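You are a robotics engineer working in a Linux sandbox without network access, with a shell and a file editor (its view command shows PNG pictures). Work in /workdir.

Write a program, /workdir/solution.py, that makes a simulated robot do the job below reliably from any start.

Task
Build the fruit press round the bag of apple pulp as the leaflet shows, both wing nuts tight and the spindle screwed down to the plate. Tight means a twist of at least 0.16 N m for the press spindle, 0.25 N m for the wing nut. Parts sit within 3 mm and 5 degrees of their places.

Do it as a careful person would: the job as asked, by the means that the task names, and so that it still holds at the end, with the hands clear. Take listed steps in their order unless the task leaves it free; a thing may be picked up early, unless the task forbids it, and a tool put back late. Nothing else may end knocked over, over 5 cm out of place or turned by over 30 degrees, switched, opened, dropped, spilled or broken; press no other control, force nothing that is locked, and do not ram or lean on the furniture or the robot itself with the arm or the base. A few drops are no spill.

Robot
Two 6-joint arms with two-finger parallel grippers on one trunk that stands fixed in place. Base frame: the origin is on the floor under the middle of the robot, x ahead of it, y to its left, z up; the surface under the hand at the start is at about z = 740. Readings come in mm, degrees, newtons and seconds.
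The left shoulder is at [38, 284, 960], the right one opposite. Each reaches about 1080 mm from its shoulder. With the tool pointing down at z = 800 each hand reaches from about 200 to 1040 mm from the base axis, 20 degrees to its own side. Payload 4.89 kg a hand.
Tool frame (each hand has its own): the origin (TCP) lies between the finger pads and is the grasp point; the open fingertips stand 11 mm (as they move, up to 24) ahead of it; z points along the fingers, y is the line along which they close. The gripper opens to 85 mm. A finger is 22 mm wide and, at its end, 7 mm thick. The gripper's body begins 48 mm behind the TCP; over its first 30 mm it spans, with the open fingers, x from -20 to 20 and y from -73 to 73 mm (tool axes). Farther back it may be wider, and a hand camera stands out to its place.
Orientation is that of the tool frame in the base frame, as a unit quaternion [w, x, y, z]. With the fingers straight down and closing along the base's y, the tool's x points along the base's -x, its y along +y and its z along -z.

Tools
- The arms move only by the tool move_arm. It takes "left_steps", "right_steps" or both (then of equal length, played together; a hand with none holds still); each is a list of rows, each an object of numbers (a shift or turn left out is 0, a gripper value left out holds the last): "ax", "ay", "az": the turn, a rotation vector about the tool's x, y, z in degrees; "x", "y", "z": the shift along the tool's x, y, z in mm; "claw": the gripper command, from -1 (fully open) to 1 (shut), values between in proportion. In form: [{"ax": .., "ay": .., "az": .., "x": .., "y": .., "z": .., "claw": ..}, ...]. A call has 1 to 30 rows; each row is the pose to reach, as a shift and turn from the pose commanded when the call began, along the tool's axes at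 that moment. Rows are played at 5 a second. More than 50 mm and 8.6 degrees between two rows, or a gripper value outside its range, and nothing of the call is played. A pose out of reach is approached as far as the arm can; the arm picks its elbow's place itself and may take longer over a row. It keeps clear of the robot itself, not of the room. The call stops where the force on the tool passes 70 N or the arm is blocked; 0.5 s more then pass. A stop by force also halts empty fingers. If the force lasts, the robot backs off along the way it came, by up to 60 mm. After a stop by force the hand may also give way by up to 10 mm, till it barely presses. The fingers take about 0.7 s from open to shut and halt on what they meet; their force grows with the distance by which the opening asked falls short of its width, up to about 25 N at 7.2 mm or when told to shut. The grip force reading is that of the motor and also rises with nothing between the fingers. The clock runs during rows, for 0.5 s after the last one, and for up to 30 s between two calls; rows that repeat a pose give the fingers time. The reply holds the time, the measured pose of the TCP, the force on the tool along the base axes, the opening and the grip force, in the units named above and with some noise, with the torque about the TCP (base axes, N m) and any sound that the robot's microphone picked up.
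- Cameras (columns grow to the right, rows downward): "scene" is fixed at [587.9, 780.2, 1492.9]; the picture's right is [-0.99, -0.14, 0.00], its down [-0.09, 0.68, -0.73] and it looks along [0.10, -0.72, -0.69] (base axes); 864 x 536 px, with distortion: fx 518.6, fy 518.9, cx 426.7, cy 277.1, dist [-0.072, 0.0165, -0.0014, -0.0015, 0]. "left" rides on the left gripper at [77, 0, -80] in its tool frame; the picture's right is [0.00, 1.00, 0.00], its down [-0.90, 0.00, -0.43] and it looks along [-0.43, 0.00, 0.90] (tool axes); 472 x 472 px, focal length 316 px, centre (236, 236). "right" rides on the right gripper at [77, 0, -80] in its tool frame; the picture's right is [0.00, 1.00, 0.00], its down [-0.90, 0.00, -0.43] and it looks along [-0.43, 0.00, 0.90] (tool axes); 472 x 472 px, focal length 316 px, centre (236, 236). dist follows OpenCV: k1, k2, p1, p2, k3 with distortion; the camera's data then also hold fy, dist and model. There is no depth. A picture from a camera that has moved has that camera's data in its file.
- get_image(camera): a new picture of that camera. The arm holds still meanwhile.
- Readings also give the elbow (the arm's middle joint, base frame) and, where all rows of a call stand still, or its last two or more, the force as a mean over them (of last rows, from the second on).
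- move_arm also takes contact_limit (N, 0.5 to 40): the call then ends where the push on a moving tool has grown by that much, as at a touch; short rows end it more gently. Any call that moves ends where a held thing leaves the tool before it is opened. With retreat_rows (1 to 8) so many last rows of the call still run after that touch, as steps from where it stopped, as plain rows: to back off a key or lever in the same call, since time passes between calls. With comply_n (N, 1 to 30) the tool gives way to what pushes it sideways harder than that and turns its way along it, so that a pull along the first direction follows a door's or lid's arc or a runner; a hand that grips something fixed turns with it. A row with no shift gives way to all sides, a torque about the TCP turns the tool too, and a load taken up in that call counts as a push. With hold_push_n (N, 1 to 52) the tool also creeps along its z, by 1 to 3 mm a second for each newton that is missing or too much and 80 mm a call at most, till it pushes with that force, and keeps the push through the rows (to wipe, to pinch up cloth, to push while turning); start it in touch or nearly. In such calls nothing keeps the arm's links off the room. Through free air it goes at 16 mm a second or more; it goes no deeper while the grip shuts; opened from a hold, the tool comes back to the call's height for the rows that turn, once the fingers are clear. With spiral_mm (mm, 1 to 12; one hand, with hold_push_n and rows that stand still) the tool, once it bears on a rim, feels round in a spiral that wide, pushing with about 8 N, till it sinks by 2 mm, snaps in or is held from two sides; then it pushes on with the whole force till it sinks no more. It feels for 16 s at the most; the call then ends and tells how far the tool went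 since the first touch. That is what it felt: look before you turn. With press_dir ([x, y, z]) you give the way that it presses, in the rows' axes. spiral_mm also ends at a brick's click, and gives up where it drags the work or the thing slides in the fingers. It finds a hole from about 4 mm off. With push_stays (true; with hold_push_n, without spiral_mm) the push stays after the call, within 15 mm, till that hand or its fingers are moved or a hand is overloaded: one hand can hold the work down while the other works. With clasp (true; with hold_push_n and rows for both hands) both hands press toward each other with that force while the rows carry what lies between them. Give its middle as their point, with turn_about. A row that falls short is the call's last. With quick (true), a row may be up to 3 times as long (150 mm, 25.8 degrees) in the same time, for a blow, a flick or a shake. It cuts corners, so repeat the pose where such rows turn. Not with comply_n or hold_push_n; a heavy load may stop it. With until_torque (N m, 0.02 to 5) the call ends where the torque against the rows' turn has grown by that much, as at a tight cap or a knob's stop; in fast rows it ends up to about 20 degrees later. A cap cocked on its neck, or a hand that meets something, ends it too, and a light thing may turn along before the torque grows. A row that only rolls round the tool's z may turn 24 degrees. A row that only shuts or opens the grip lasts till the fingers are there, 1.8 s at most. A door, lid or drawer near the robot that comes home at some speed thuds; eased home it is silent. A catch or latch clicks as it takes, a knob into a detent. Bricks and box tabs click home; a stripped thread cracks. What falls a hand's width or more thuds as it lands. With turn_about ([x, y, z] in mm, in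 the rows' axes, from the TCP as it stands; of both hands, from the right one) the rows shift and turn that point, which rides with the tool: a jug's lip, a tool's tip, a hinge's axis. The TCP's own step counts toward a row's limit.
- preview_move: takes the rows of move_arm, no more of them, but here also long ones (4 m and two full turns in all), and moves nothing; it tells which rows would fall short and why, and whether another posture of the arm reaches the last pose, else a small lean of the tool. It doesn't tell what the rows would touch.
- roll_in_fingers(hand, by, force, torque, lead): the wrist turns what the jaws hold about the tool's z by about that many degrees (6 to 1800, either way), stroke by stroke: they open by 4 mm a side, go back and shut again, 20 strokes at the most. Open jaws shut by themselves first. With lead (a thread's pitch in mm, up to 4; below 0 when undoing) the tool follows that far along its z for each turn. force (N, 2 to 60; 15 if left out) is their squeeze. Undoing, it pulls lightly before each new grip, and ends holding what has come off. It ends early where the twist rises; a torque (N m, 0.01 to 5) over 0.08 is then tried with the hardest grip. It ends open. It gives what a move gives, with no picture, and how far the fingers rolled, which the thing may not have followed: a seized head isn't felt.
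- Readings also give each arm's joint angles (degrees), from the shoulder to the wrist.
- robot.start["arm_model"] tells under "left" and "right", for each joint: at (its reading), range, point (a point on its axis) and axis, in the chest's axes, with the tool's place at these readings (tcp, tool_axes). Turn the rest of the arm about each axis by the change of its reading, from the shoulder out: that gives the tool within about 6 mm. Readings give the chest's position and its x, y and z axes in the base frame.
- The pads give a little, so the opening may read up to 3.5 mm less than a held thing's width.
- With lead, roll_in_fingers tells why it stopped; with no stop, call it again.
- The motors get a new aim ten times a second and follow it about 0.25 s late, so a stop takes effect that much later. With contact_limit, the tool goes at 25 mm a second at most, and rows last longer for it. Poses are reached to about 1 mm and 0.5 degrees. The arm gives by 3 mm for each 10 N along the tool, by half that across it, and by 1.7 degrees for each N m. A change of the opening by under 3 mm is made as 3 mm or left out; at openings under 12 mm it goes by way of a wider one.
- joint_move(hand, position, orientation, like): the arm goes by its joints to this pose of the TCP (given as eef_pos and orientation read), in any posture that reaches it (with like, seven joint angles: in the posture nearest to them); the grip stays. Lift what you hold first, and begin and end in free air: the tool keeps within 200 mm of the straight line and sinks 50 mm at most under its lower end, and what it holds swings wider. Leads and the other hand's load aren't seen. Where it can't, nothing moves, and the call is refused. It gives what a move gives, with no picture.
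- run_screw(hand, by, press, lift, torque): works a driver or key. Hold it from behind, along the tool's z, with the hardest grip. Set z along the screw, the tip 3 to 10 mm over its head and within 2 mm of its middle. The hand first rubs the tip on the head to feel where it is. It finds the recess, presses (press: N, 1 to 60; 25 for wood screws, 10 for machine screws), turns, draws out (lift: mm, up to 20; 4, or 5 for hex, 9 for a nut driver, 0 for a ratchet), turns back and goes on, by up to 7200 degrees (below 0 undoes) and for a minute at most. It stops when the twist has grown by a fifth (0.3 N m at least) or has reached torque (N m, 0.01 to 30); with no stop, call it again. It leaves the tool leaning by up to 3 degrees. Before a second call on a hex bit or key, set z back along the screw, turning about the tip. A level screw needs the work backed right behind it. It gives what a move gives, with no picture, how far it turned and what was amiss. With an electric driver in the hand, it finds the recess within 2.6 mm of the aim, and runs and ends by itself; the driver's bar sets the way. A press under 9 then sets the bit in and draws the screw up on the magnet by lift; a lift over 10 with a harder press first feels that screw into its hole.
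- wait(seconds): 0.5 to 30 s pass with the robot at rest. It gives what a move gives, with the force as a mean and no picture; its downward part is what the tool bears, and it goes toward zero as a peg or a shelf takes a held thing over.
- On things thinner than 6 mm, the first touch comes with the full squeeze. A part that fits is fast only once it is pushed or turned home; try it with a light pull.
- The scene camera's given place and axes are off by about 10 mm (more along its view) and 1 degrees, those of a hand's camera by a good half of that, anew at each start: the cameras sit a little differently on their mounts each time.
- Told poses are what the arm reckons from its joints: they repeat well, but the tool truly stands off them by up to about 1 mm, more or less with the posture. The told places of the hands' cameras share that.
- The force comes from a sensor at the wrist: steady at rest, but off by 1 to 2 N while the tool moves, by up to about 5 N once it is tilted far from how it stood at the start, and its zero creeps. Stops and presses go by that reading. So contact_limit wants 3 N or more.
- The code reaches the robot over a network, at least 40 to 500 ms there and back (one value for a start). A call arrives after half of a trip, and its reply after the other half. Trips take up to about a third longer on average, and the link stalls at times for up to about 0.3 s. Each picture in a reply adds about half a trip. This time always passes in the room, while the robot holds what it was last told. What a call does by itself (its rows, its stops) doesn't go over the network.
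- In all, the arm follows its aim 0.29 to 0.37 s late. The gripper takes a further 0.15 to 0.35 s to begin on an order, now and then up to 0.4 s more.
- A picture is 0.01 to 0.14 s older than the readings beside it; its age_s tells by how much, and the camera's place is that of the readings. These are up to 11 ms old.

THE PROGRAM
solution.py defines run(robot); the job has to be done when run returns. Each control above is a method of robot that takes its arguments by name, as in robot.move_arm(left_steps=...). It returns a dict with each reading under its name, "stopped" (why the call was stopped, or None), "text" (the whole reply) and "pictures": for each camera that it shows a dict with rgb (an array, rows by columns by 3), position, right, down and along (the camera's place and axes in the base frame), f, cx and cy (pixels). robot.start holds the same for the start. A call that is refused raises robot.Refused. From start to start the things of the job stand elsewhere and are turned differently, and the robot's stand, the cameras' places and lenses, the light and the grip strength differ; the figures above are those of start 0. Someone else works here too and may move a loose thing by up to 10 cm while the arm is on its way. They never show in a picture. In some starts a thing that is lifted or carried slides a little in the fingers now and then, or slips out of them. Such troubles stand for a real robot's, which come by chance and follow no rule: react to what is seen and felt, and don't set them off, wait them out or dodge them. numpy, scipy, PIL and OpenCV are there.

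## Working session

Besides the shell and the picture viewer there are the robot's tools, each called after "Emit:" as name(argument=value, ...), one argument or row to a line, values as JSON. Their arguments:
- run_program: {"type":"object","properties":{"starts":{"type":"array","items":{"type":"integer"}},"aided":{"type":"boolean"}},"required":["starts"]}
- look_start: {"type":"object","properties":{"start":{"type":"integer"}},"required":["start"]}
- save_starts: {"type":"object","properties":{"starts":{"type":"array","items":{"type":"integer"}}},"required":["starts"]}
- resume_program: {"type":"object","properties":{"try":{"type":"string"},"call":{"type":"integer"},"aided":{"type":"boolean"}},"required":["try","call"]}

Start 0 reads:
t: 0.0
left_eef_pos: [519.1, 211.9, 1086.8]
left_orientation: [0.0, 0.0, 1.0, 0.0]
left_force: [0.0, 0.0, 0.0]
left_wrist_torque: [0.0, 0.0, 0.0]
left_opening: 85.2
left_grasp_force: 0.1
left_joint angles: [9.0, -0.3, 0.0, 98.5, 98.3, 90.0, 9.0]
left_elbow: [56.9, 413.0, 1385.1]
right_eef_pos: [639.8, -332.5, 1103.8]
right_orientation: [0.0, 0.0, 1.0, -0.001]
right_force: [0.0, 0.0, 0.0]
right_wrist_torque: [0.0, 0.0, 0.0]
right_opening: 85.2
right_grasp_force: 0.0
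right_joint angles: [-4.6, 10.9, 0.0, 83.7, 94.6, 90.1, -4.6]
right_elbow: [141.3, -419.0, 1376.9]
chest position: [0.1, -0.0, 960.0]
chest axes: [[1.0, 0.0, 0.0], [0.0, 1.0, 0.0], [0.0, 0.0, 1.0]]
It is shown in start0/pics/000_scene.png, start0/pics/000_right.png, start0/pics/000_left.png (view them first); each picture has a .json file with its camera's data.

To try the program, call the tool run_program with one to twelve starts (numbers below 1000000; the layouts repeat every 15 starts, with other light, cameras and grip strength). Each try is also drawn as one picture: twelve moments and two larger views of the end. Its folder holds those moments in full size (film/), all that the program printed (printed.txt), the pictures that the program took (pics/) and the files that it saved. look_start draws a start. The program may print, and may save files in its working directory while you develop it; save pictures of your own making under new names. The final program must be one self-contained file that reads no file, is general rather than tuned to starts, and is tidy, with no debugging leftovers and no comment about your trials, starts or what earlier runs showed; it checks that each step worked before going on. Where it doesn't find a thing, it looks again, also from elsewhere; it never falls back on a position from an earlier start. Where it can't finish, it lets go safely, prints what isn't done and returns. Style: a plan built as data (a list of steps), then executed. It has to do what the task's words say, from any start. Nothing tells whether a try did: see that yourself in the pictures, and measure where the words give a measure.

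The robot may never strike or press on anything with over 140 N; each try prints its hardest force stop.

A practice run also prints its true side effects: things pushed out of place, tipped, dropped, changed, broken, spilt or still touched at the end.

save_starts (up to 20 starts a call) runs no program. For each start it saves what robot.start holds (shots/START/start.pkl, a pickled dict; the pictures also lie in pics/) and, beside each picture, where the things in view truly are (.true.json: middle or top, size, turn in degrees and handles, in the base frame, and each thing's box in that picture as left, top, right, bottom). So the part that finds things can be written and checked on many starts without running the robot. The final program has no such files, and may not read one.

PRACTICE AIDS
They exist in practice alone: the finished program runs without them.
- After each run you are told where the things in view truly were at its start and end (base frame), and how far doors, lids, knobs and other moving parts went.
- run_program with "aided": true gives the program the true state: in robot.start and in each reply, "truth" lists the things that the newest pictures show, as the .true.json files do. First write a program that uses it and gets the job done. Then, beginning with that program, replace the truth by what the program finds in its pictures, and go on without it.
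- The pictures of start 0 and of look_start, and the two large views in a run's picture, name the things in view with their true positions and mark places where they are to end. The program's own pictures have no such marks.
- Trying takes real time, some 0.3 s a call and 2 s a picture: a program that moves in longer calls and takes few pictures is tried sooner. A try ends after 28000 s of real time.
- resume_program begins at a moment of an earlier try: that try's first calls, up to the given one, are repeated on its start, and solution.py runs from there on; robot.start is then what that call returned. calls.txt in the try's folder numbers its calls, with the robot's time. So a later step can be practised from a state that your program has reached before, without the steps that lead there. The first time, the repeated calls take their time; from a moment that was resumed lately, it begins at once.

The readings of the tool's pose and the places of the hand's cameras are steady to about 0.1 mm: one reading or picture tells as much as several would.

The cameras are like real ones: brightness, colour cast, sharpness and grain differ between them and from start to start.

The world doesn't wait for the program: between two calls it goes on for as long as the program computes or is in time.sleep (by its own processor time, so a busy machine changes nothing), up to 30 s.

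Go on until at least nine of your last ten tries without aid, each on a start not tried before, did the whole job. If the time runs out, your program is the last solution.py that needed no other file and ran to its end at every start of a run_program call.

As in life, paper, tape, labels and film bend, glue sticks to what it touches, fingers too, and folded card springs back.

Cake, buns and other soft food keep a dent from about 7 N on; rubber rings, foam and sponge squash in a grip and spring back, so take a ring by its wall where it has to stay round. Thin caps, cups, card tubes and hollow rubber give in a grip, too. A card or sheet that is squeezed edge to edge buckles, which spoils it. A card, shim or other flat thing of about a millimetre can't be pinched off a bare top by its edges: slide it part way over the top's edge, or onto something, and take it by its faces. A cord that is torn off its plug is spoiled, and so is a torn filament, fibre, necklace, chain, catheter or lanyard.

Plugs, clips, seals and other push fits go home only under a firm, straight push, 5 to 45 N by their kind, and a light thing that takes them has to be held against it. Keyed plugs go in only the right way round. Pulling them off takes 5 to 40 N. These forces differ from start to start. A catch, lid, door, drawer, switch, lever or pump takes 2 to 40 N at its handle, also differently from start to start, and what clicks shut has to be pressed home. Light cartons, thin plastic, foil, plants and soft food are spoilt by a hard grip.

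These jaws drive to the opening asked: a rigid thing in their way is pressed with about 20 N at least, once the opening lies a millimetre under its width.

```bash
cd /workdir; ls -laR . | head -50; cat start0/pics/*.json; nproc; free -g; python3 --version
```

```text
.:
total 16
drwxr-xr-x  4 agent agent 4096 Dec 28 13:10 .
drwxr-xr-x 22 root  root  4096 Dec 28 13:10 ..
drwxr-xr-x  2 agent agent 4096 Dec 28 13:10 pics
drwxr-xr-x  3 agent agent 4096 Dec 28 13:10 start0

./pics:
total 8
drwxr-xr-x 2 agent agent 4096 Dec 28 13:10 .
drwxr-xr-x 4 agent agent 4096 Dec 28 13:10 ..

./start0:
total 12
drwxr-xr-x 3 agent agent 4096 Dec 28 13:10 .
drwxr-xr-x 4 agent agent 4096 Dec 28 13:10 ..
drwxr-xr-x 2 agent agent 4096 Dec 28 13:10 pics

./start0/pics:
total 1264
drwxr-xr-x 2 agent agent   4096 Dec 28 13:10 .
drwxr-xr-x 3 agent agent   4096 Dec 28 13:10 ..
-rw-r--r-- 1 agent agent    192 Jan  1  1970 000_left.json
-rw-r--r-- 1 agent agent 309609 Jan  1  1970 000_left.png
-rw-r--r-- 1 agent agent    196 Jan  1  1970 000_right.json
-rw-r--r-- 1 agent agent 291514 Jan  1  1970 000_right.png
-rw-r--r-- 1 agent agent    276 Jan  1  1970 000_scene.json
-rw-r--r-- 1 agent agent 667322 Jan  1  1970 000_scene.png
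{"position": [442.4, 211.8, 1166.4], "right": [0.0001, 1.0, 0.0012], "down": [0.9025, -0.0006, 0.4308], "along": [0.4308, 0.001, -0.9025], "f": 316.3, "cx": 236.0, "cy": 236.0, "age_s": 0.038}{"position": [563.0, -332.4, 1184.0], "right": [-0.0001, 1.0, -0.0001], "down": [0.9025, 0.0002, 0.4305], "along": [0.4305, -0.0001, -0.9026], "f": 316.3, "cx": 236.0, "cy": 236.0, "age_s": 0.028}{"position": [587.9, 780.2, 1492.9], "right": [-0.9907, -0.1361, 0.0], "down": [-0.0935, 0.6811, -0.7262], "along": [0.0988, -0.7194, -0.6875], "f": 518.6, "cx": 426.7, "cy": 277.1, "fy": 518.9, "dist": [-0.072, 0.0165, -0.0014, -0.0015, 0], "model": "radial", "age_s": 0.082}2
               total        used        free      shared  buff/cache   available
Mem:               3           0           3           0           0           3
Swap:              0           0           0
Python 3.13.15
```

View /workdir/start0/pics/000_scene.png

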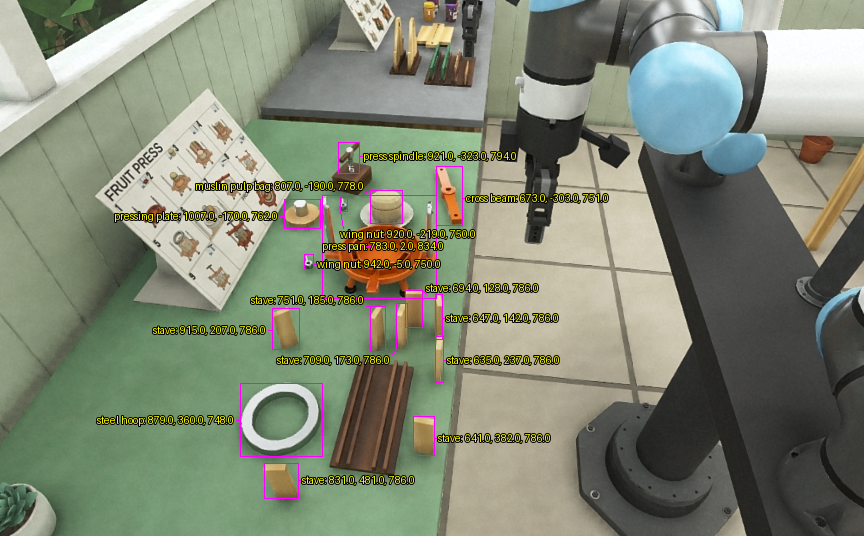

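View /workdir/start0/pics/000_left.png

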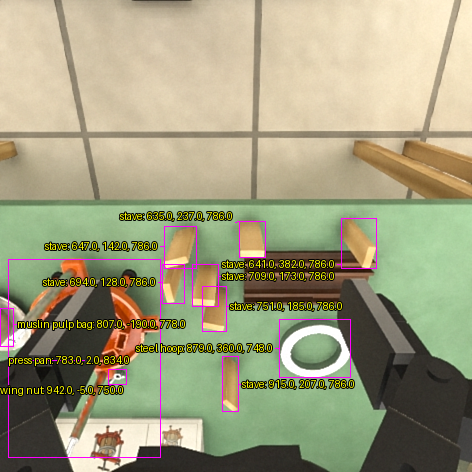

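View /workdir/start0/pics/000_right.png

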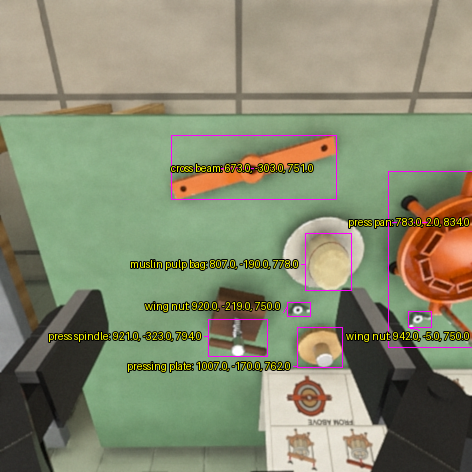

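Emit:
save_starts(
  starts=[0,1,2,3,4,5,6,7,8,9,10,11,12,13,14],
)

```text
shots/0: start.pkl, pics/000_scene.true.json, pics/000_right.true.json, pics/000_left.true.json
shots/1: start.pkl, pics/000_scene.true.json, pics/000_right.true.json, pics/000_left.true.json
shots/2: start.pkl, pics/000_scene.true.json, pics/000_right.true.json, pics/000_left.true.json
shots/3: start.pkl, pics/000_scene.true.json, pics/000_right.true.json, pics/000_left.true.json
shots/4: start.pkl, pics/000_scene.true.json, pics/000_right.true.json, pics/000_left.true.json
shots/5: start.pkl, pics/000_scene.true.json, pics/000_right.true.json, pics/000_left.true.json
shots/6: start.pkl, pics/000_scene.true.json, pics/000_right.true.json, pics/000_left.true.json
shots/7: start.pkl, pics/000_scene.true.json, pics/000_right.true.json, pics/000_left.true.json
shots/8: start.pkl, pics/000_scene.true.json, pics/000_right.true.json, pics/000_left.true.json
shots/9: start.pkl, pics/000_scene.true.json, pics/000_right.true.json, pics/000_left.true.json
shots/10: start.pkl, pics/000_scene.true.json, pics/000_right.true.json, pics/000_left.true.json
shots/11: start.pkl, pics/000_scene.true.json, pics/000_right.true.json, pics/000_left.true.json
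shots/12: start.pkl, pics/000_scene.true.json, pics/000_right.true.json, pics/000_left.true.json
shots/13: start.pkl, pics/000_scene.true.json, pics/000_right.true.json, pics/000_left.true.json
shots/14: start.pkl, pics/000_scene.true.json, pics/000_right.true.json, pics/000_left.true.json
```

```bash
cd /workdir; ls -R shots | head -30; cat shots/0/pics/*scene*.true.json | python3 -m json.tool | head -400; pip list 2>/dev/null
```

```text
shots:
0
1
10
11
12
13
14
2
3
4
5
6
7
8
9

shots/0:
pics
start.pkl

shots/0/pics:
000_left.json
000_left.png
000_left.true.json
000_right.json
000_right.png
000_right.true.json
000_scene.json
000_scene.png
{
    "time_s": 0.0,
    "things": [
        {
            "name": "press pan",
            "centre": [
                783.0,
                2.0,
                834.0
            ],
            "size": [
                228.0,
                191.0,
                189.0
            ],
            "yaw": -178.0,
            "tilt": 0,
            "foot_top_z": [
                740.0,
                929.0
            ],
            "box": [
                322,
                195,
                436,
                298
            ]
        },
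        {
            "name": "stave",
            "centre": [
                831.0,
                481.0,
                786.0
            ],
            "size": [
                30.0,
                10.0,
                92.0
            ],
            "yaw": 10.0,
            "tilt": 0,
            "foot_top_z": [
                740.0,
                832.0
            ],
            "box": [
                264,
                463,
                298,
                498
            ]
        },
        {
            "name": "stave",
            "centre": [
                647.0,
                142.0,
                786.0
            ],
            "size": [
                30.0,
                10.0,
                92.0
            ],
            "yaw": -74.0,
            "tilt": 0,
            "foot_top_z": [
                740.0,
                832.0
            ],
            "box": [
                435,
                294,
                442,
                339
            ]
        },
        {
            "name": "stave",
            "centre": [
                641.0,
                382.0,
                786.0
            ],
            "size": [
                30.0,
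                10.0,
                92.0
            ],
            "yaw": 175.0,
            "tilt": 0,
            "foot_top_z": [
                740.0,
                832.0
            ],
            "box": [
                413,
                416,
                434,
                455
            ]
        },
        {
            "name": "stave",
            "centre": [
                751.0,
                185.0,
                786.0
            ],
            "size": [
                30.0,
                10.0,
                92.0
            ],
            "yaw": -105.0,
            "tilt": 0,
            "foot_top_z": [
                740.0,
                832.0
            ],
            "box": [
                370,
                306,
                385,
                351
            ]
        },
        {
            "name": "stave",
            "centre": [
                635.0,
                237.0,
                786.0
            ],
            "size": [
                30.0,
                10.0,
                92.0
            ],
            "yaw": 90.0,
            "tilt": 0,
            "foot_top_z": [
                740.0,
                832.0
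            ],
            "box": [
                435,
                336,
                443,
                382
            ]
        },
        {
            "name": "stave",
            "centre": [
                709.0,
                173.0,
                786.0
            ],
            "size": [
                30.0,
                10.0,
                92.0
            ],
            "yaw": 84.0,
            "tilt": 0,
            "foot_top_z": [
                740.0,
                832.0
            ],
            "box": [
                396,
                303,
                407,
                349
            ]
        },
        {
            "name": "stave",
            "centre": [
                694.0,
                128.0,
                786.0
            ],
            "size": [
                30.0,
                10.0,
                92.0
            ],
            "yaw": 7.0,
            "tilt": 0,
            "foot_top_z": [
                740.0,
                832.0
            ],
            "box": [
                405,
                290,
                422,
                327
            ]
        },
        {
            "name": "stave",
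            "centre": [
                915.0,
                207.0,
                786.0
            ],
            "size": [
                30.0,
                10.0,
                92.0
            ],
            "yaw": 39.0,
            "tilt": 0,
            "foot_top_z": [
                740.0,
                832.0
            ],
            "box": [
                272,
                308,
                299,
                349
            ]
        },
        {
            "name": "muslin pulp bag",
            "centre": [
                807.0,
                -190.0,
                778.0
            ],
            "size": [
                74.0,
                57.0,
                66.0
            ],
            "yaw": 6.0,
            "tilt": 0,
            "foot_top_z": [
                745.0,
                811.0
            ],
            "box": [
                370,
                190,
                402,
                223
            ]
        },
        {
            "name": "steel hoop",
            "centre": [
                879.0,
                360.0,
                748.0
            ],
            "size": [
                129.0,
                129.0,
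                16.0
            ],
            "yaw": -180.0,
            "tilt": 0,
            "foot_top_z": [
                740.0,
                756.0
            ],
            "box": [
                240,
                383,
                322,
                456
            ]
        },
        {
            "name": "pressing plate",
            "centre": [
                1007.0,
                -170.0,
                762.0
            ],
            "size": [
                82.0,
                82.0,
                44.0
            ],
            "yaw": -87.0,
            "tilt": 0,
            "foot_top_z": [
                740.0,
                783.0
            ],
            "box": [
                284,
                199,
                320,
                228
            ]
        },
        {
            "name": "cross beam",
            "centre": [
                673.0,
                -303.0,
                751.0
            ],
            "size": [
                230.0,
                36.0,
                22.0
            ],
            "yaw": 106.0,
            "tilt": 0,
            "foot_top_z": [
                740.0,
                762.0
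            ],
            "box": [
                436,
                166,
                462,
                225
            ]
        },
        {
            "name": "wing nut",
            "centre": [
                920.0,
                -219.0,
                750.0
            ],
            "size": [
                39.0,
                18.0,
                20.0
            ],
            "yaw": -73.0,
            "tilt": 0,
            "foot_top_z": [
                740.0,
                760.0
            ],
            "box": [
                340,
                197,
                347,
                211
            ]
        },
        {
            "name": "wing nut",
            "centre": [
                942.0,
                -5.0,
                750.0
            ],
            "size": [
                39.0,
                18.0,
                20.0
            ],
            "yaw": 121.0,
            "tilt": 0,
            "foot_top_z": [
                740.0,
                760.0
            ],
            "box": [
                304,
                254,
                313,
                269
            ]
        },
        {
            "name": "press spindle",
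            "centre": [
                921.0,
                -323.0,
                794.0
            ],
            "size": [
                88.0,
                20.0,
                97.0
            ],
            "yaw": -105.0,
            "tilt": 0,
            "foot_top_z": [
                746.0,
                843.0
            ],
            "box": [
                338,
                142,
                359,
```

```bash
cd /workdir; pip list 2>/dev/null; python3 - <<'E'
import json,pickle
d=json.load(open('shots/0/pics/000_scene.true.json'))
print([k for k in d])
for k in d:
    if k!='things': print(k,d[k])
for s in range(15):
    seen={}
    print('---',s)
    for c in ['scene','left','right']:
        d=json.load(open(f'shots/{s}/pics/000_{c}.true.json'))
        for t in d['things']:
            seen[(t['name'],tuple(t['centre']))]=t
    for k,t in sorted(seen.items()):
        if s in (0,) or t['name']!='stave': print({a:b for a,b in t.items() if a not in('box',)}) if s==0 else print(t['name'][:14],t['centre'],t['size'],t['yaw'],t['tilt'])
    if s>=2: break
p=pickle.load(open('shots/0/start.pkl','rb'))
for k,v in p.items():
    if k!='pictures': print(k,v)
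print({k:(v if k!='rgb' else v.shape) for k,v in p['pictures']['left'].items()})
E
```

```text
['time_s', 'things']
time_s 0.0
--- 0
{'name': 'cross beam', 'centre': [673.0, -303.0, 751.0], 'size': [230.0, 36.0, 22.0], 'yaw': 106.0, 'tilt': 0, 'foot_top_z': [740.0, 762.0]}
{'name': 'muslin pulp bag', 'centre': [807.0, -190.0, 778.0], 'size': [74.0, 57.0, 66.0], 'yaw': 6.0, 'tilt': 0, 'foot_top_z': [745.0, 811.0]}
{'name': 'press pan', 'centre': [783.0, 2.0, 834.0], 'size': [228.0, 191.0, 189.0], 'yaw': -178.0, 'tilt': 0, 'foot_top_z': [740.0, 929.0]}
{'name': 'press spindle', 'centre': [921.0, -323.0, 794.0], 'size': [88.0, 20.0, 97.0], 'yaw': -105.0, 'tilt': 0, 'foot_top_z': [746.0, 843.0]}
{'name': 'pressing plate', 'centre': [1007.0, -170.0, 762.0], 'size': [82.0, 82.0, 44.0], 'yaw': -87.0, 'tilt': 0, 'foot_top_z': [740.0, 783.0]}
{'name': 'stave', 'centre': [635.0, 237.0, 786.0], 'size': [30.0, 10.0, 92.0], 'yaw': 90.0, 'tilt': 0, 'foot_top_z': [740.0, 832.0]}
{'name': 'stave', 'centre': [641.0, 382.0, 786.0], 'size': [30.0, 10.0, 92.0], 'yaw': 175.0, 'tilt': 0, 'foot_top_z': [740.0, 832.0]}
{'name': 'stave', 'centre': [647.0, 142.0, 786.0], 'size': [30.0, 10.0, 92.0], 'yaw': -74.0, 'tilt': 0, 'foot_top_z': [740.0, 832.0]}
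{'name': 'stave', 'centre': [694.0, 128.0, 786.0], 'size': [30.0, 10.0, 92.0], 'yaw': 7.0, 'tilt': 0, 'foot_top_z': [740.0, 832.0]}
{'name': 'stave', 'centre': [709.0, 173.0, 786.0], 'size': [30.0, 10.0, 92.0], 'yaw': 84.0, 'tilt': 0, 'foot_top_z': [740.0, 832.0]}
{'name': 'stave', 'centre': [751.0, 185.0, 786.0], 'size': [30.0, 10.0, 92.0], 'yaw': -105.0, 'tilt': 0, 'foot_top_z': [740.0, 832.0]}
{'name': 'stave', 'centre': [831.0, 481.0, 786.0], 'size': [30.0, 10.0, 92.0], 'yaw': 10.0, 'tilt': 0, 'foot_top_z': [740.0, 832.0]}
{'name': 'stave', 'centre': [915.0, 207.0, 786.0], 'size': [30.0, 10.0, 92.0], 'yaw': 39.0, 'tilt': 0, 'foot_top_z': [740.0, 832.0]}
{'name': 'steel hoop', 'centre': [879.0, 360.0, 748.0], 'size': [129.0, 129.0, 16.0], 'yaw': -180.0, 'tilt': 0, 'foot_top_z': [740.0, 756.0]}
{'name': 'wing nut', 'centre': [920.0, -219.0, 750.0], 'size': [39.0, 18.0, 20.0], 'yaw': -73.0, 'tilt': 0, 'foot_top_z': [740.0, 760.0]}
{'name': 'wing nut', 'centre': [942.0, -5.0, 750.0], 'size': [39.0, 18.0, 20.0], 'yaw': 121.0, 'tilt': 0, 'foot_top_z': [740.0, 760.0]}
--- 1
cross beam [648.0, -142.0, 751.0] [230.0, 36.0, 22.0] 77.0 0
muslin pulp ba [781.0, -185.0, 778.0] [74.0, 57.0, 66.0] -9.0 0
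press pan [849.0, 59.0, 834.0] [228.0, 191.0, 189.0] -60.0 0
press spindle [985.0, -351.0, 794.0] [88.0, 20.0, 97.0] -79.0 0
pressing plate [958.0, -160.0, 762.0] [82.0, 82.0, 44.0] -80.0 0
steel hoop [977.0, 418.0, 748.0] [129.0, 129.0, 16.0] -39.0 0
wing nut [732.0, -391.0, 750.0] [39.0, 18.0, 20.0] 5.0 0
wing nut [914.0, -293.0, 750.0] [39.0, 18.0, 20.0] 81.0 0
--- 2
cross beam [763.0, -336.0, 751.0] [230.0, 36.0, 22.0] -145.0 0
muslin pulp ba [815.0, -96.0, 778.0] [74.0, 57.0, 66.0] -2.0 0
press pan [866.0, 133.0, 834.0] [228.0, 191.0, 189.0] -27.0 0
press spindle [1048.0, -154.0, 794.0] [88.0, 20.0, 97.0] -91.0 0
pressing plate [944.0, -83.0, 762.0] [82.0, 82.0, 44.0] -89.0 0
steel hoop [993.0, 510.0, 748.0] [129.0, 129.0, 16.0] 171.0 0
wing nut [648.0, -143.0, 750.0] [39.0, 18.0, 20.0] -123.0 0
wing nut [681.0, -65.0, 750.0] [39.0, 18.0, 20.0] 28.0 0
stopped None
text t: 0.0
left_eef_pos: [519.1, 211.9, 1086.8]
left_orientation: [0.0, 0.0, 1.0, 0.0]
left_force: [0.0, 0.0, 0.0]
left_wrist_torque: [0.0, 0.0, 0.0]
left_opening: 85.2
left_grasp_force: 0.1
left_joint angles: [9.0, -0.3, 0.0, 98.5, 98.3, 90.0, 9.0]
left_elbow: [56.9, 413.0, 1385.1]
right_eef_pos: [639.8, -332.5, 1103.8]
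right_orientation: [0.0, 0.0, 1.0, -0.001]
right_force: [0.0, 0.0, 0.0]
right_wrist_torque: [0.0, 0.0, 0.0]
right_opening: 85.2
right_grasp_force: 0.0
right_joint angles: [-4.6, 10.9, 0.0, 83.7, 94.6, 90.1, -4.6]
right_elbow: [141.3, -419.0, 1376.9]
chest position: [0.1, -0.0, 960.0]
chest axes: [[1.0, 0.0, 0.0], [0.0, 1.0, 0.0], [0.0, 0.0, 1.0]]
t 0.0
left_eef_pos [519.1, 211.9, 1086.8]
left_orientation [0.0, 0.0, 1.0, 0.0]
left_force [0.0, 0.0, 0.0]
left_wrist_torque [0.0, 0.0, 0.0]
left_opening 85.2
left_grasp_force 0.1
left_joint angles [9.0, -0.3, 0.0, 98.5, 98.3, 90.0, 9.0]
left_elbow [56.9, 413.0, 1385.1]
right_eef_pos [639.8, -332.5, 1103.8]
right_orientation [0.0, 0.0, 1.0, -0.001]
right_force [0.0, 0.0, 0.0]
right_wrist_torque [0.0, 0.0, 0.0]
right_opening 85.2
right_grasp_force 0.0
right_joint angles [-4.6, 10.9, 0.0, 83.7, 94.6, 90.1, -4.6]
right_elbow [141.3, -419.0, 1376.9]
chest position [0.1, -0.0, 960.0]
chest axes [[1.0, 0.0, 0.0], [0.0, 1.0, 0.0], [0.0, 0.0, 1.0]]
arm_model {'left': {'at': [8.98, -0.29, 0.0, 98.54, 98.25, 90.01, 8.99], 'range': [[-170.0, 170.0], [-95.0, 112.0], [0.0, 0.0], [2.0, 164.0], [-66.0, 273.0], [-170.0, 170.0], [-175.0, 175.0]], 'point': [[60.0, 420.0, 0.0], [38.5, 283.7, 0.0], [38.5, 283.7, 0.0], [56.8, 413.4, 425.0], [440.0, 352.9, 368.7], [420.2, 227.4, 368.7], [519.0, 211.8, 268.7]], 'axis': [[0.0, 0.0, -1.0], [0.1561, 0.9877, 0.0], [0.0, 0.0, 0.0], [0.1561, 0.9877, 0.0], [-0.1561, -0.9877, 0.0], [0.9877, -0.1561, 0.0], [0.0, -0.0001, 1.0]], 'slides': [False, False, False, False, False, False, False], 'tcp': [519.0, 211.8, 126.7], 'tool_axes': [[-1.0, -0.0003, 0.0], [-0.0003, 1.0, 0.0001], [0.0, 0.0001, -1.0]]}, 'right': {'at': [-4.59, 10.91, 0.0, 83.69, 94.59, 90.06, -4.62], 'range': [[-170.0, 170.0], [-95.0, 112.0], [0.0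, 0.0], [2.0, 164.0], [-66.0, 273.0], [-170.0, 170.0], [-175.0, 175.0]], 'point': [[60.0, -420.0, 0.0], [71.1, -282.4, 0.0], [71.1, -282.4, 0.0], [140.8, -419.5, 417.3], [530.3, -450.8, 385.8], [540.4, -324.2, 385.8], [640.1, -332.3, 285.8]], 'axis': [[0.0, 0.0, 1.0], [0.0801, 0.9968, 0.0], [0.0, 0.0, 0.0], [0.0801, 0.9968, 0.0], [-0.0801, -0.9968, 0.0], [-0.9968, 0.0801, 0.0003], [-0.0003, -0.0011, -1.0]], 'slides': [False, False, False, False, False, False, False], 'tcp': [640.0, -332.4, 143.7], 'tool_axes': [[-1.0, -0.0004, 0.0003], [-0.0004, 1.0, -0.0011], [-0.0003, -0.0011, -1.0]]}}
{'position': array([ 442.4,  211.8, 1166.4]), 'right': array([1.0e-04, 1.0e+00, 1.2e-03]), 'down': array([ 9.025e-01, -6.000e-04,  4.308e-01]), 'along': array([ 0.4308,  0.001 , -0.9025]), 'f': 316.3, 'cx': 236.0, 'cy': 236.0, 'age_s': 0.038, 'rgb': (472, 472, 3)}
```

```bash
cd /workdir; python3 - <<'E'
from PIL import Image
W=Image.new('RGB',(3*640,5*400))
for s in range(15):
    im=Image.open(f'shots/{s}/pics/000_scene.png').resize((640,397))
    W.paste(im,((s%3)*640,(s//3)*400))
W.save('/tmp/all.png')
im=Image.open('shots/0/pics/000_scene.png').crop((90,80,480,330)).resize((1560,1000),Image.LANCZOS); im.save('/tmp/a.png')
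E
```

```text
(no output)
```

View /tmp/all.png

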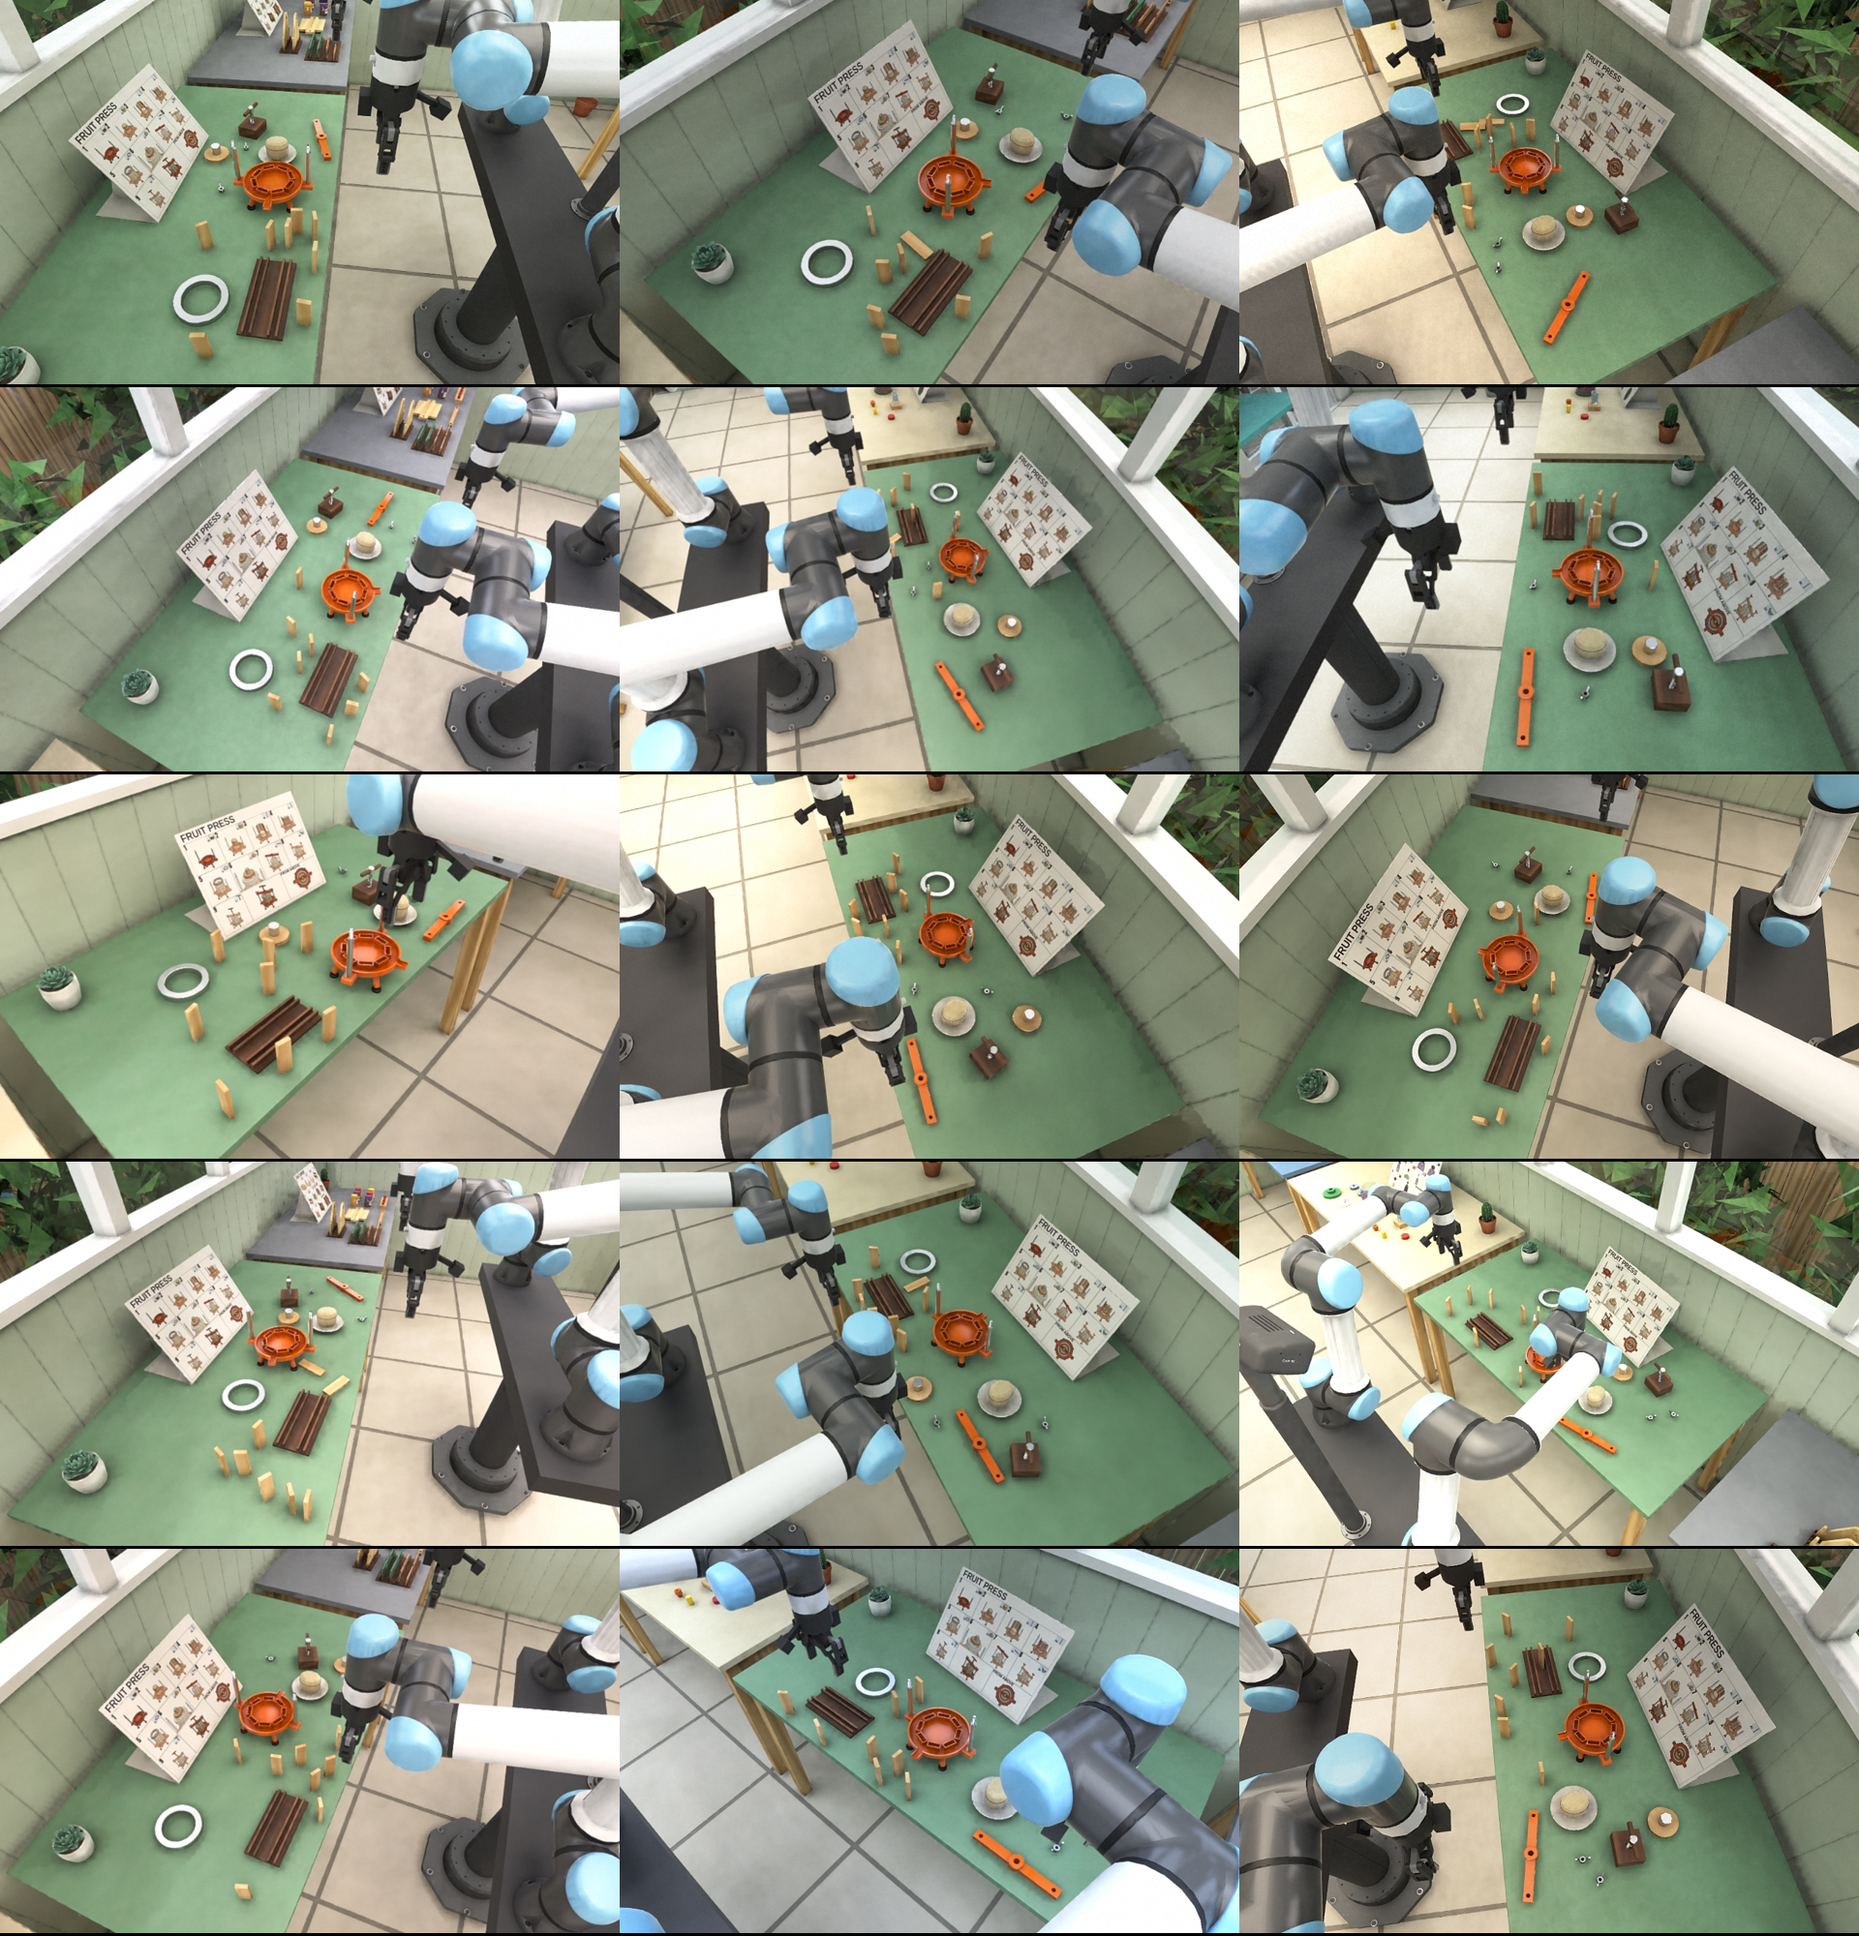

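View /tmp/a.png

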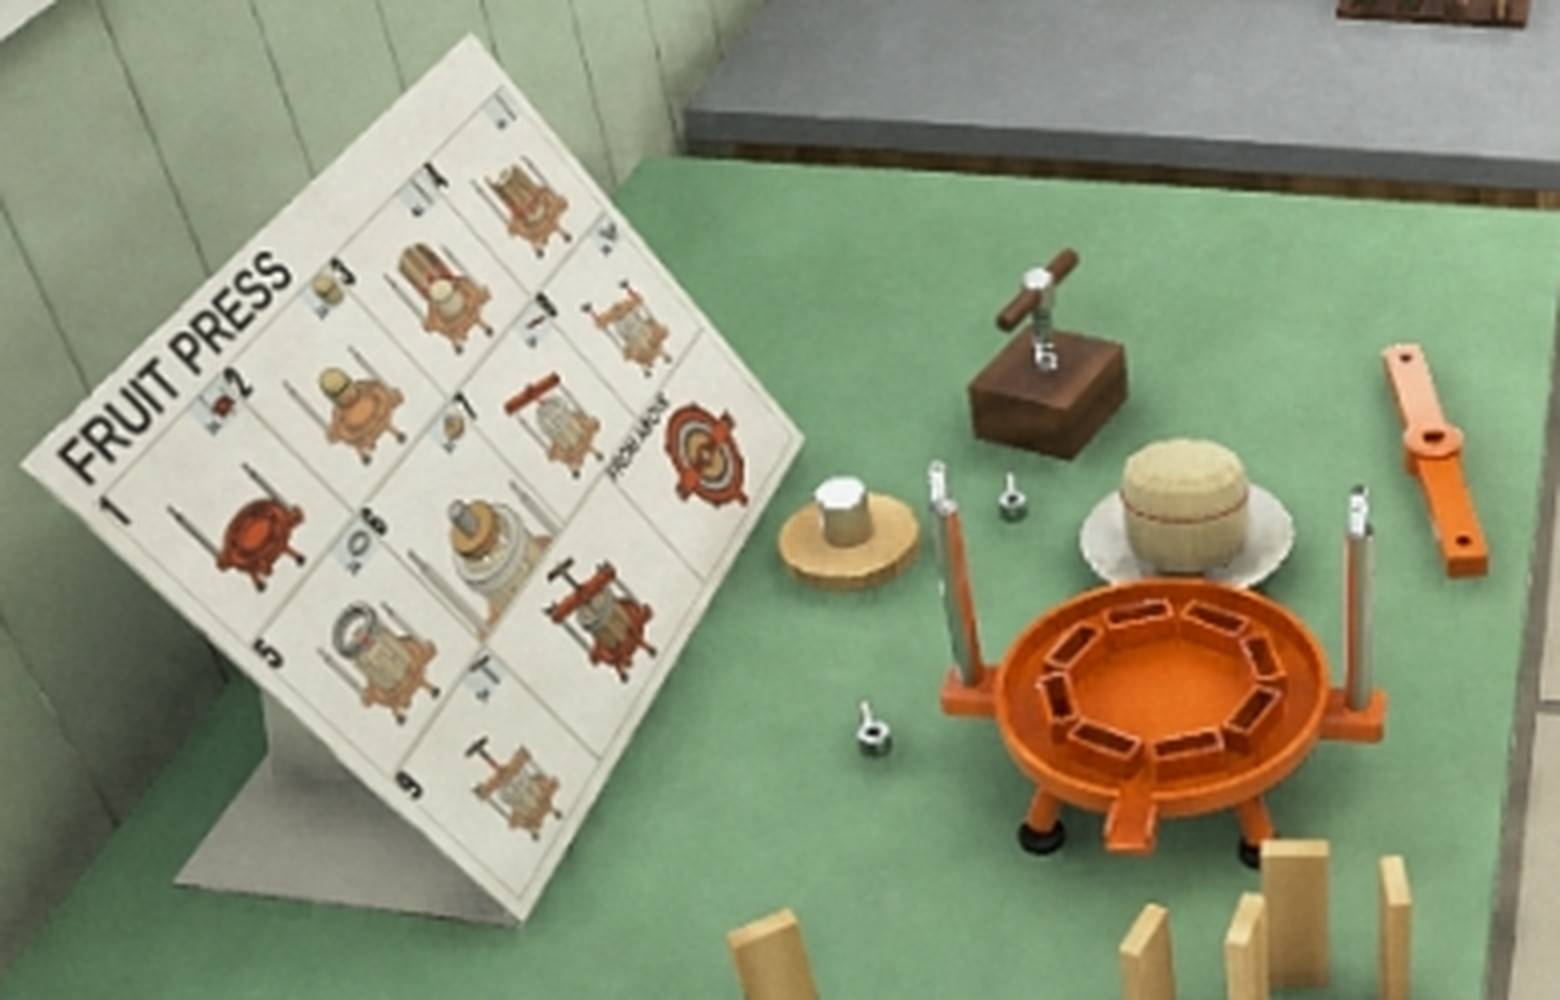

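```bash
cd /workdir; python3 - <<'E'
import json,pickle
for s in range(15):
    seen={}
    p=pickle.load(open(f'shots/{s}/start.pkl','rb'))
    print('---',s,p['left_eef_pos'],p['right_eef_pos'],p['chest position'])
    for c in ['scene','left','right']:
        d=json.load(open(f'shots/{s}/pics/000_{c}.true.json'))
        for t in d['things']:
            seen[(t['name'],tuple(t['centre']))]=t
    o=[];st=[]
    for k,t in sorted(seen.items()):
        c=[int(x) for x in t['centre']]
        if t['name']=='stave': st.append(f"{c[0]},{c[1]},{c[2]}@{int(t['yaw'])}"+(f"/T{t['tilt']}{[int(x) for x in t['size']]}" if t['tilt'] else ''))
        else: o.append(f"{t['name'].split()[-1]} {c[0]},{c[1]},{c[2]}@{int(t['yaw'])}"+(f"/T{t['tilt']}{t['size']}" if t['tilt'] else ''))
    print(' | '.join(o)); print(len(st),' '.join(st))
E
```

```text
--- 0 [519.1, 211.9, 1086.8] [639.8, -332.5, 1103.8] [0.1, -0.0, 960.0]
beam 673,-303,751@106 | bag 807,-190,778@6 | pan 783,2,834@-178 | spindle 921,-323,794@-105 | plate 1007,-170,762@-87 | hoop 879,360,748@-180 | nut 920,-219,750@-73 | nut 942,-5,750@121
8 635,237,786@90 641,382,786@175 647,142,786@-74 694,128,786@7 709,173,786@84 751,185,786@-105 831,481,786@10 915,207,786@39
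--- 1 [517.2, 215.5, 1041.5] [674.4, -290.3, 1026.7] [-0.0, 0.1, 959.9]
beam 648,-142,751@77 | bag 781,-185,778@-9 | pan 849,59,834@-60 | spindle 985,-351,794@-79 | plate 958,-160,762@-80 | hoop 977,418,748@-39 | nut 732,-391,750@5 | nut 914,-293,750@81
8 640,340,786@24 680,181,786@-115 714,495,786@-151 776,466,786@17 820,321,786@-35 831,251,745@-100/T90[30, 10, 92] 833,370,786@35 948,280,786@140
--- 2 [651.9, 265.1, 1104.7] [524.4, -196.4, 1108.8] [0.0, -0.2, 960.0]
beam 763,-336,751@-145 | bag 815,-96,778@-2 | pan 866,133,834@-27 | spindle 1048,-154,794@-91 | plate 944,-83,762@-89 | hoop 993,510,748@171 | nut 648,-143,750@-123 | nut 681,-65,750@28
8 636,37,786@-46 667,125,786@165 793,355,786@49 810,460,750@-114/T90[30, 10, 92] 851,392,786@-138 883,457,745@-116/T90[30, 10, 92] 903,309,786@-101 970,307,786@146
--- 3 [595.3, 291.7, 1027.8] [541.7, -143.8, 1036.1] [-0.2, -0.0, 960.0]
beam 819,-382,751@-96 | bag 808,-137,778@-12 | pan 776,102,834@-64 | spindle 1009,-288,794@-105 | plate 1018,-172,762@10 | hoop 944,454,748@-16 | nut 645,-253,750@112 | nut 752,-296,750@-96
8 639,372,786@-24 643,449,786@-170 667,532,786@-79 811,328,786@-58 819,390,786@118 828,516,786@4 891,298,786@-19 951,121,786@90
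--- 4 [556.6, 252.0, 1092.7] [574.4, -208.0, 1085.1] [-0.2, -0.0, 960.0]
beam 736,-400,751@-73 | bag 822,-162,778@9 | pan 901,65,834@92 | spindle 869,-374,794@-80 | plate 973,-224,762@25 | hoop 936,464,748@88 | nut 686,-14,750@-107 | nut 768,83,750@76
8 645,148,786@-127 647,451,786@70 653,244,745@-59/T90[30, 10, 92] 707,449,786@-141 763,322,794@89 764,-49,786@-2 783,533,786@151 931,249,786@-97
--- 5 [604.9, 219.0, 1100.5] [541.4, -248.5, 1046.7] [0.1, 0.1, 960.0]
beam 678,-299,751@-88 | bag 819,-182,778@0 | pan 815,38,834@-87 | spindle 992,-284,794@-91 | plate 961,-178,762@97 | hoop 947,253,748@92 | nut 667,25,750@67 | nut 808,-294,750@-121
8 647,298,786@-111 647,485,786@0 800,339,786@67 843,238,786@-174 849,303,786@-36 861,366,786@-105 906,353,786@69 992,37,786@81
--- 6 [543.8, 135.6, 1077.0] [511.2, -230.0, 1054.0] [0.1, 0.1, 959.9]
beam 657,-340,751@-87 | bag 780,-265,778@-1 | pan 700,-23,834@-77 | spindle 901,-304,794@-94 | plate 976,34,762@18 | hoop 1010,314,748@116 | nut 782,-376,750@10 | nut 1057,-370,750@-6
8 632,214,786@-98 647,335,786@-102 657,476,786@173 831,198,786@49 849,396,786@-78 867,22,786@-114 892,132,786@-164 1014,196,786@100
--- 7 [659.1, 309.2, 1034.0] [619.7, -336.7, 1076.7] [-0.0, -0.0, 959.9]
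beam 679,-328,751@-94 | bag 827,-189,778@9 | pan 910,67,834@106 | spindle 869,-341,794@-74 | plate 1026,-265,762@150 | hoop 964,319,748@-2 | nut 748,-67,750@-115 | nut 952,-145,750@-46
8 640,186,786@131 646,264,786@-140 689,80,786@-77 728,164,786@-93 738,54,786@-110 801,345,786@150 817,250,786@-65 845,434,786@-64
--- 8 [550.8, 104.1, 1070.5] [663.4, -447.8, 1062.2] [0.1, -0.1, 960.1]
beam 660,-379,751@-81 | bag 787,-318,778@3 | pan 839,-27,834@91 | spindle 912,-427,794@-104 | plate 942,-226,762@-51 | hoop 942,294,748@83 | nut 770,-477,750@-106 | nut 1043,-425,750@171
8 645,197,786@-107 683,11,786@-68 693,405,786@93 709,93,786@92 737,431,786@-173 811,-223,786@-55 858,156,786@129 922,190,786@108
--- 9 [504.5, 312.3, 1049.0] [547.9, -117.1, 1091.1] [-0.1, 0.0, 959.8]
beam 751,-250,751@-42 | bag 768,25,778@19 | pan 877,238,834@-178 | spindle 951,-103,794@-74 | plate 916,20,762@-90 | hoop 926,439,748@-172 | nut 644,-35,750@23 | nut 881,-193,750@-91
8 654,733,786@91 671,330,745@-31/T90[30, 10, 92] 691,728,786@-58 752,714,786@49 764,270,745@-115/T90[30, 10, 92] 818,585,786@-111 826,670,786@-165 874,681,786@-34
--- 10 [562.2, 254.3, 1043.6] [533.9, -170.9, 1076.2] [-0.1, 0.1, 959.9]
beam 788,-172,751@-90 | bag 909,-72,778@10 | pan 918,164,834@109 | spindle 871,-267,794@-116 | plate 716,62,762@-83 | hoop 940,540,748@140 | nut 717,-62,750@81 | nut 983,-197,750@-114
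8 680,395,786@80 692,334,786@-16 694,470,786@166 736,214,786@119 737,277,786@-11 799,591,786@149 873,336,786@-135 892,445,745@99/T90[30, 10, 92]
--- 11 [636.1, 494.4, 1130.0] [619.4, -137.7, 1071.9] [0.0, 0.1, 959.9]
beam 670,-200,751@-77 | bag 796,-120,778@5 | pan 799,128,834@80 | spindle 1030,-226,794@-103 | plate 975,-91,762@-114 | hoop 1066,403,748@101 | nut 894,-302,750@150 | nut 968,-348,750@94
8 644,397,786@-107 648,126,786@50 670,621,786@-151 778,622,786@39 836,544,786@39 859,292,786@-143 872,375,786@-112 914,327,786@-132
--- 12 [588.7, 307.6, 1042.4] [524.9, -194.7, 1119.7] [0.1, 0.1, 960.0]
beam 645,-232,751@96 | bag 840,-79,778@0 | pan 907,105,834@-3 | spindle 901,-211,794@-64 | plate 764,-235,762@108 | hoop 973,533,748@-22 | nut 739,-91,750@-107 | nut 1030,-166,750@-153
8 637,361,786@123 660,221,786@43 671,117,786@-70 682,280,786@-120 724,626,786@19 750,217,786@40 800,274,786@-168 926,275,786@125
--- 13 [666.0, 188.1, 1030.8] [620.5, -418.8, 1086.2] [-0.0, -0.0, 959.9]
beam 666,-379,751@-91 | bag 777,-249,778@6 | pan 815,-24,834@-89 | spindle 892,-387,794@-81 | plate 918,-262,762@5 | hoop 884,279,748@180 | nut 759,-435,750@161 | nut 799,-363,750@-33
8 620,228,786@70 629,17,786@59 633,391,786@124 645,-70,786@-135 671,78,786@7 682,-4,786@-5 830,140,786@-117 919,125,786@-102
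--- 14 [601.5, 323.9, 1075.7] [515.8, -218.8, 1064.4] [0.1, -0.1, 959.9]
beam 678,-189,751@-101 | bag 805,-85,778@0 | pan 890,124,834@-83 | spindle 918,-212,794@-91 | plate 1030,-158,762@-62 | hoop 937,393,748@99 | nut 804,-220,750@178 | nut 837,-275,750@53
8 629,454,786@-145 642,249,786@138 647,173,786@170 692,590,786@-45 695,359,786@43 733,10,786@91 788,422,794@101 902,539,786@114
```

Emit:
look_start(
  start=2,
)

```text
t: 0.0
left_eef_pos: [651.9, 265.1, 1104.7]
left_orientation: [-0.001, 0.0, 1.0, 0.0]
left_force: [0.0, 0.0, 0.0]
left_wrist_torque: [0.0, 0.0, 0.0]
left_opening: 85.1
left_grasp_force: 0.0
left_joint angles: [2.0, 14.4, 0.0, 79.2, 93.5, 90.0, 2.0]
left_elbow: [166.2, 409.0, 1372.2]
right_eef_pos: [524.4, -196.4, 1108.8]
right_orientation: [0.0, 0.0, 1.0, 0.001]
right_force: [0.0, 0.0, 0.0]
right_wrist_torque: [0.0, 0.0, 0.0]
right_opening: 85.1
right_grasp_force: 0.1
right_joint angles: [10.6, 0.9, 0.0, 94.1, 95.1, 89.9, 10.6]
right_elbow: [65.9, -412.0, 1385.1]
chest position: [0.0, -0.2, 960.0]
chest axes: [[1.0, 0.0, 0.0], [0.0, 1.0, 0.0], [0.0, 0.0, 1.0]]
pictures: runs/002_start2/pics/000_scene.png, runs/002_start2/pics/000_right.png, runs/002_start2/pics/000_left.png
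```

View /workdir/runs/002_start2/pics/000_scene.png

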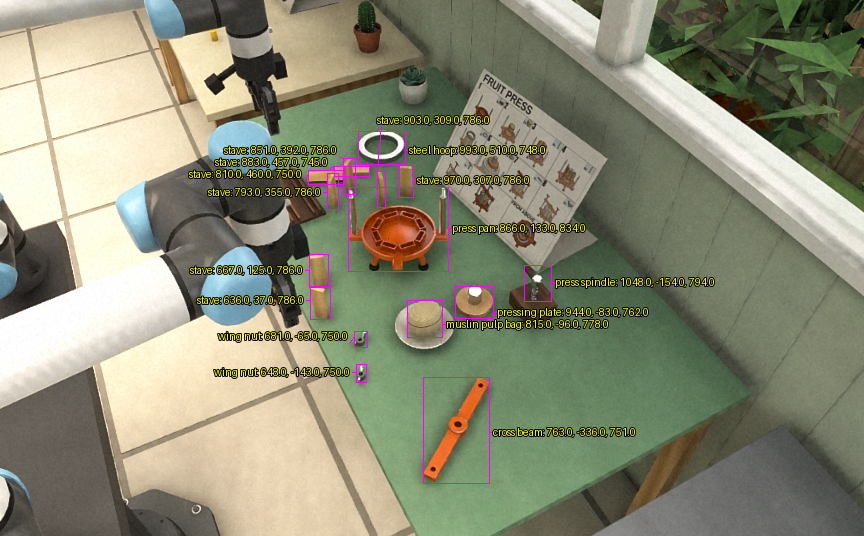

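```bash
cd /workdir; python3 - <<'E'
from PIL import Image
W=Image.new('RGB',(1888,1888//2))
for i,s in enumerate([2,9]):
    im=Image.open(f'shots/{s}/pics/000_left.png').resize((944,944),Image.LANCZOS)
    W.paste(im,(i*944,0))
W.save('/tmp/a.png')
E
```

```text
(no output)
```

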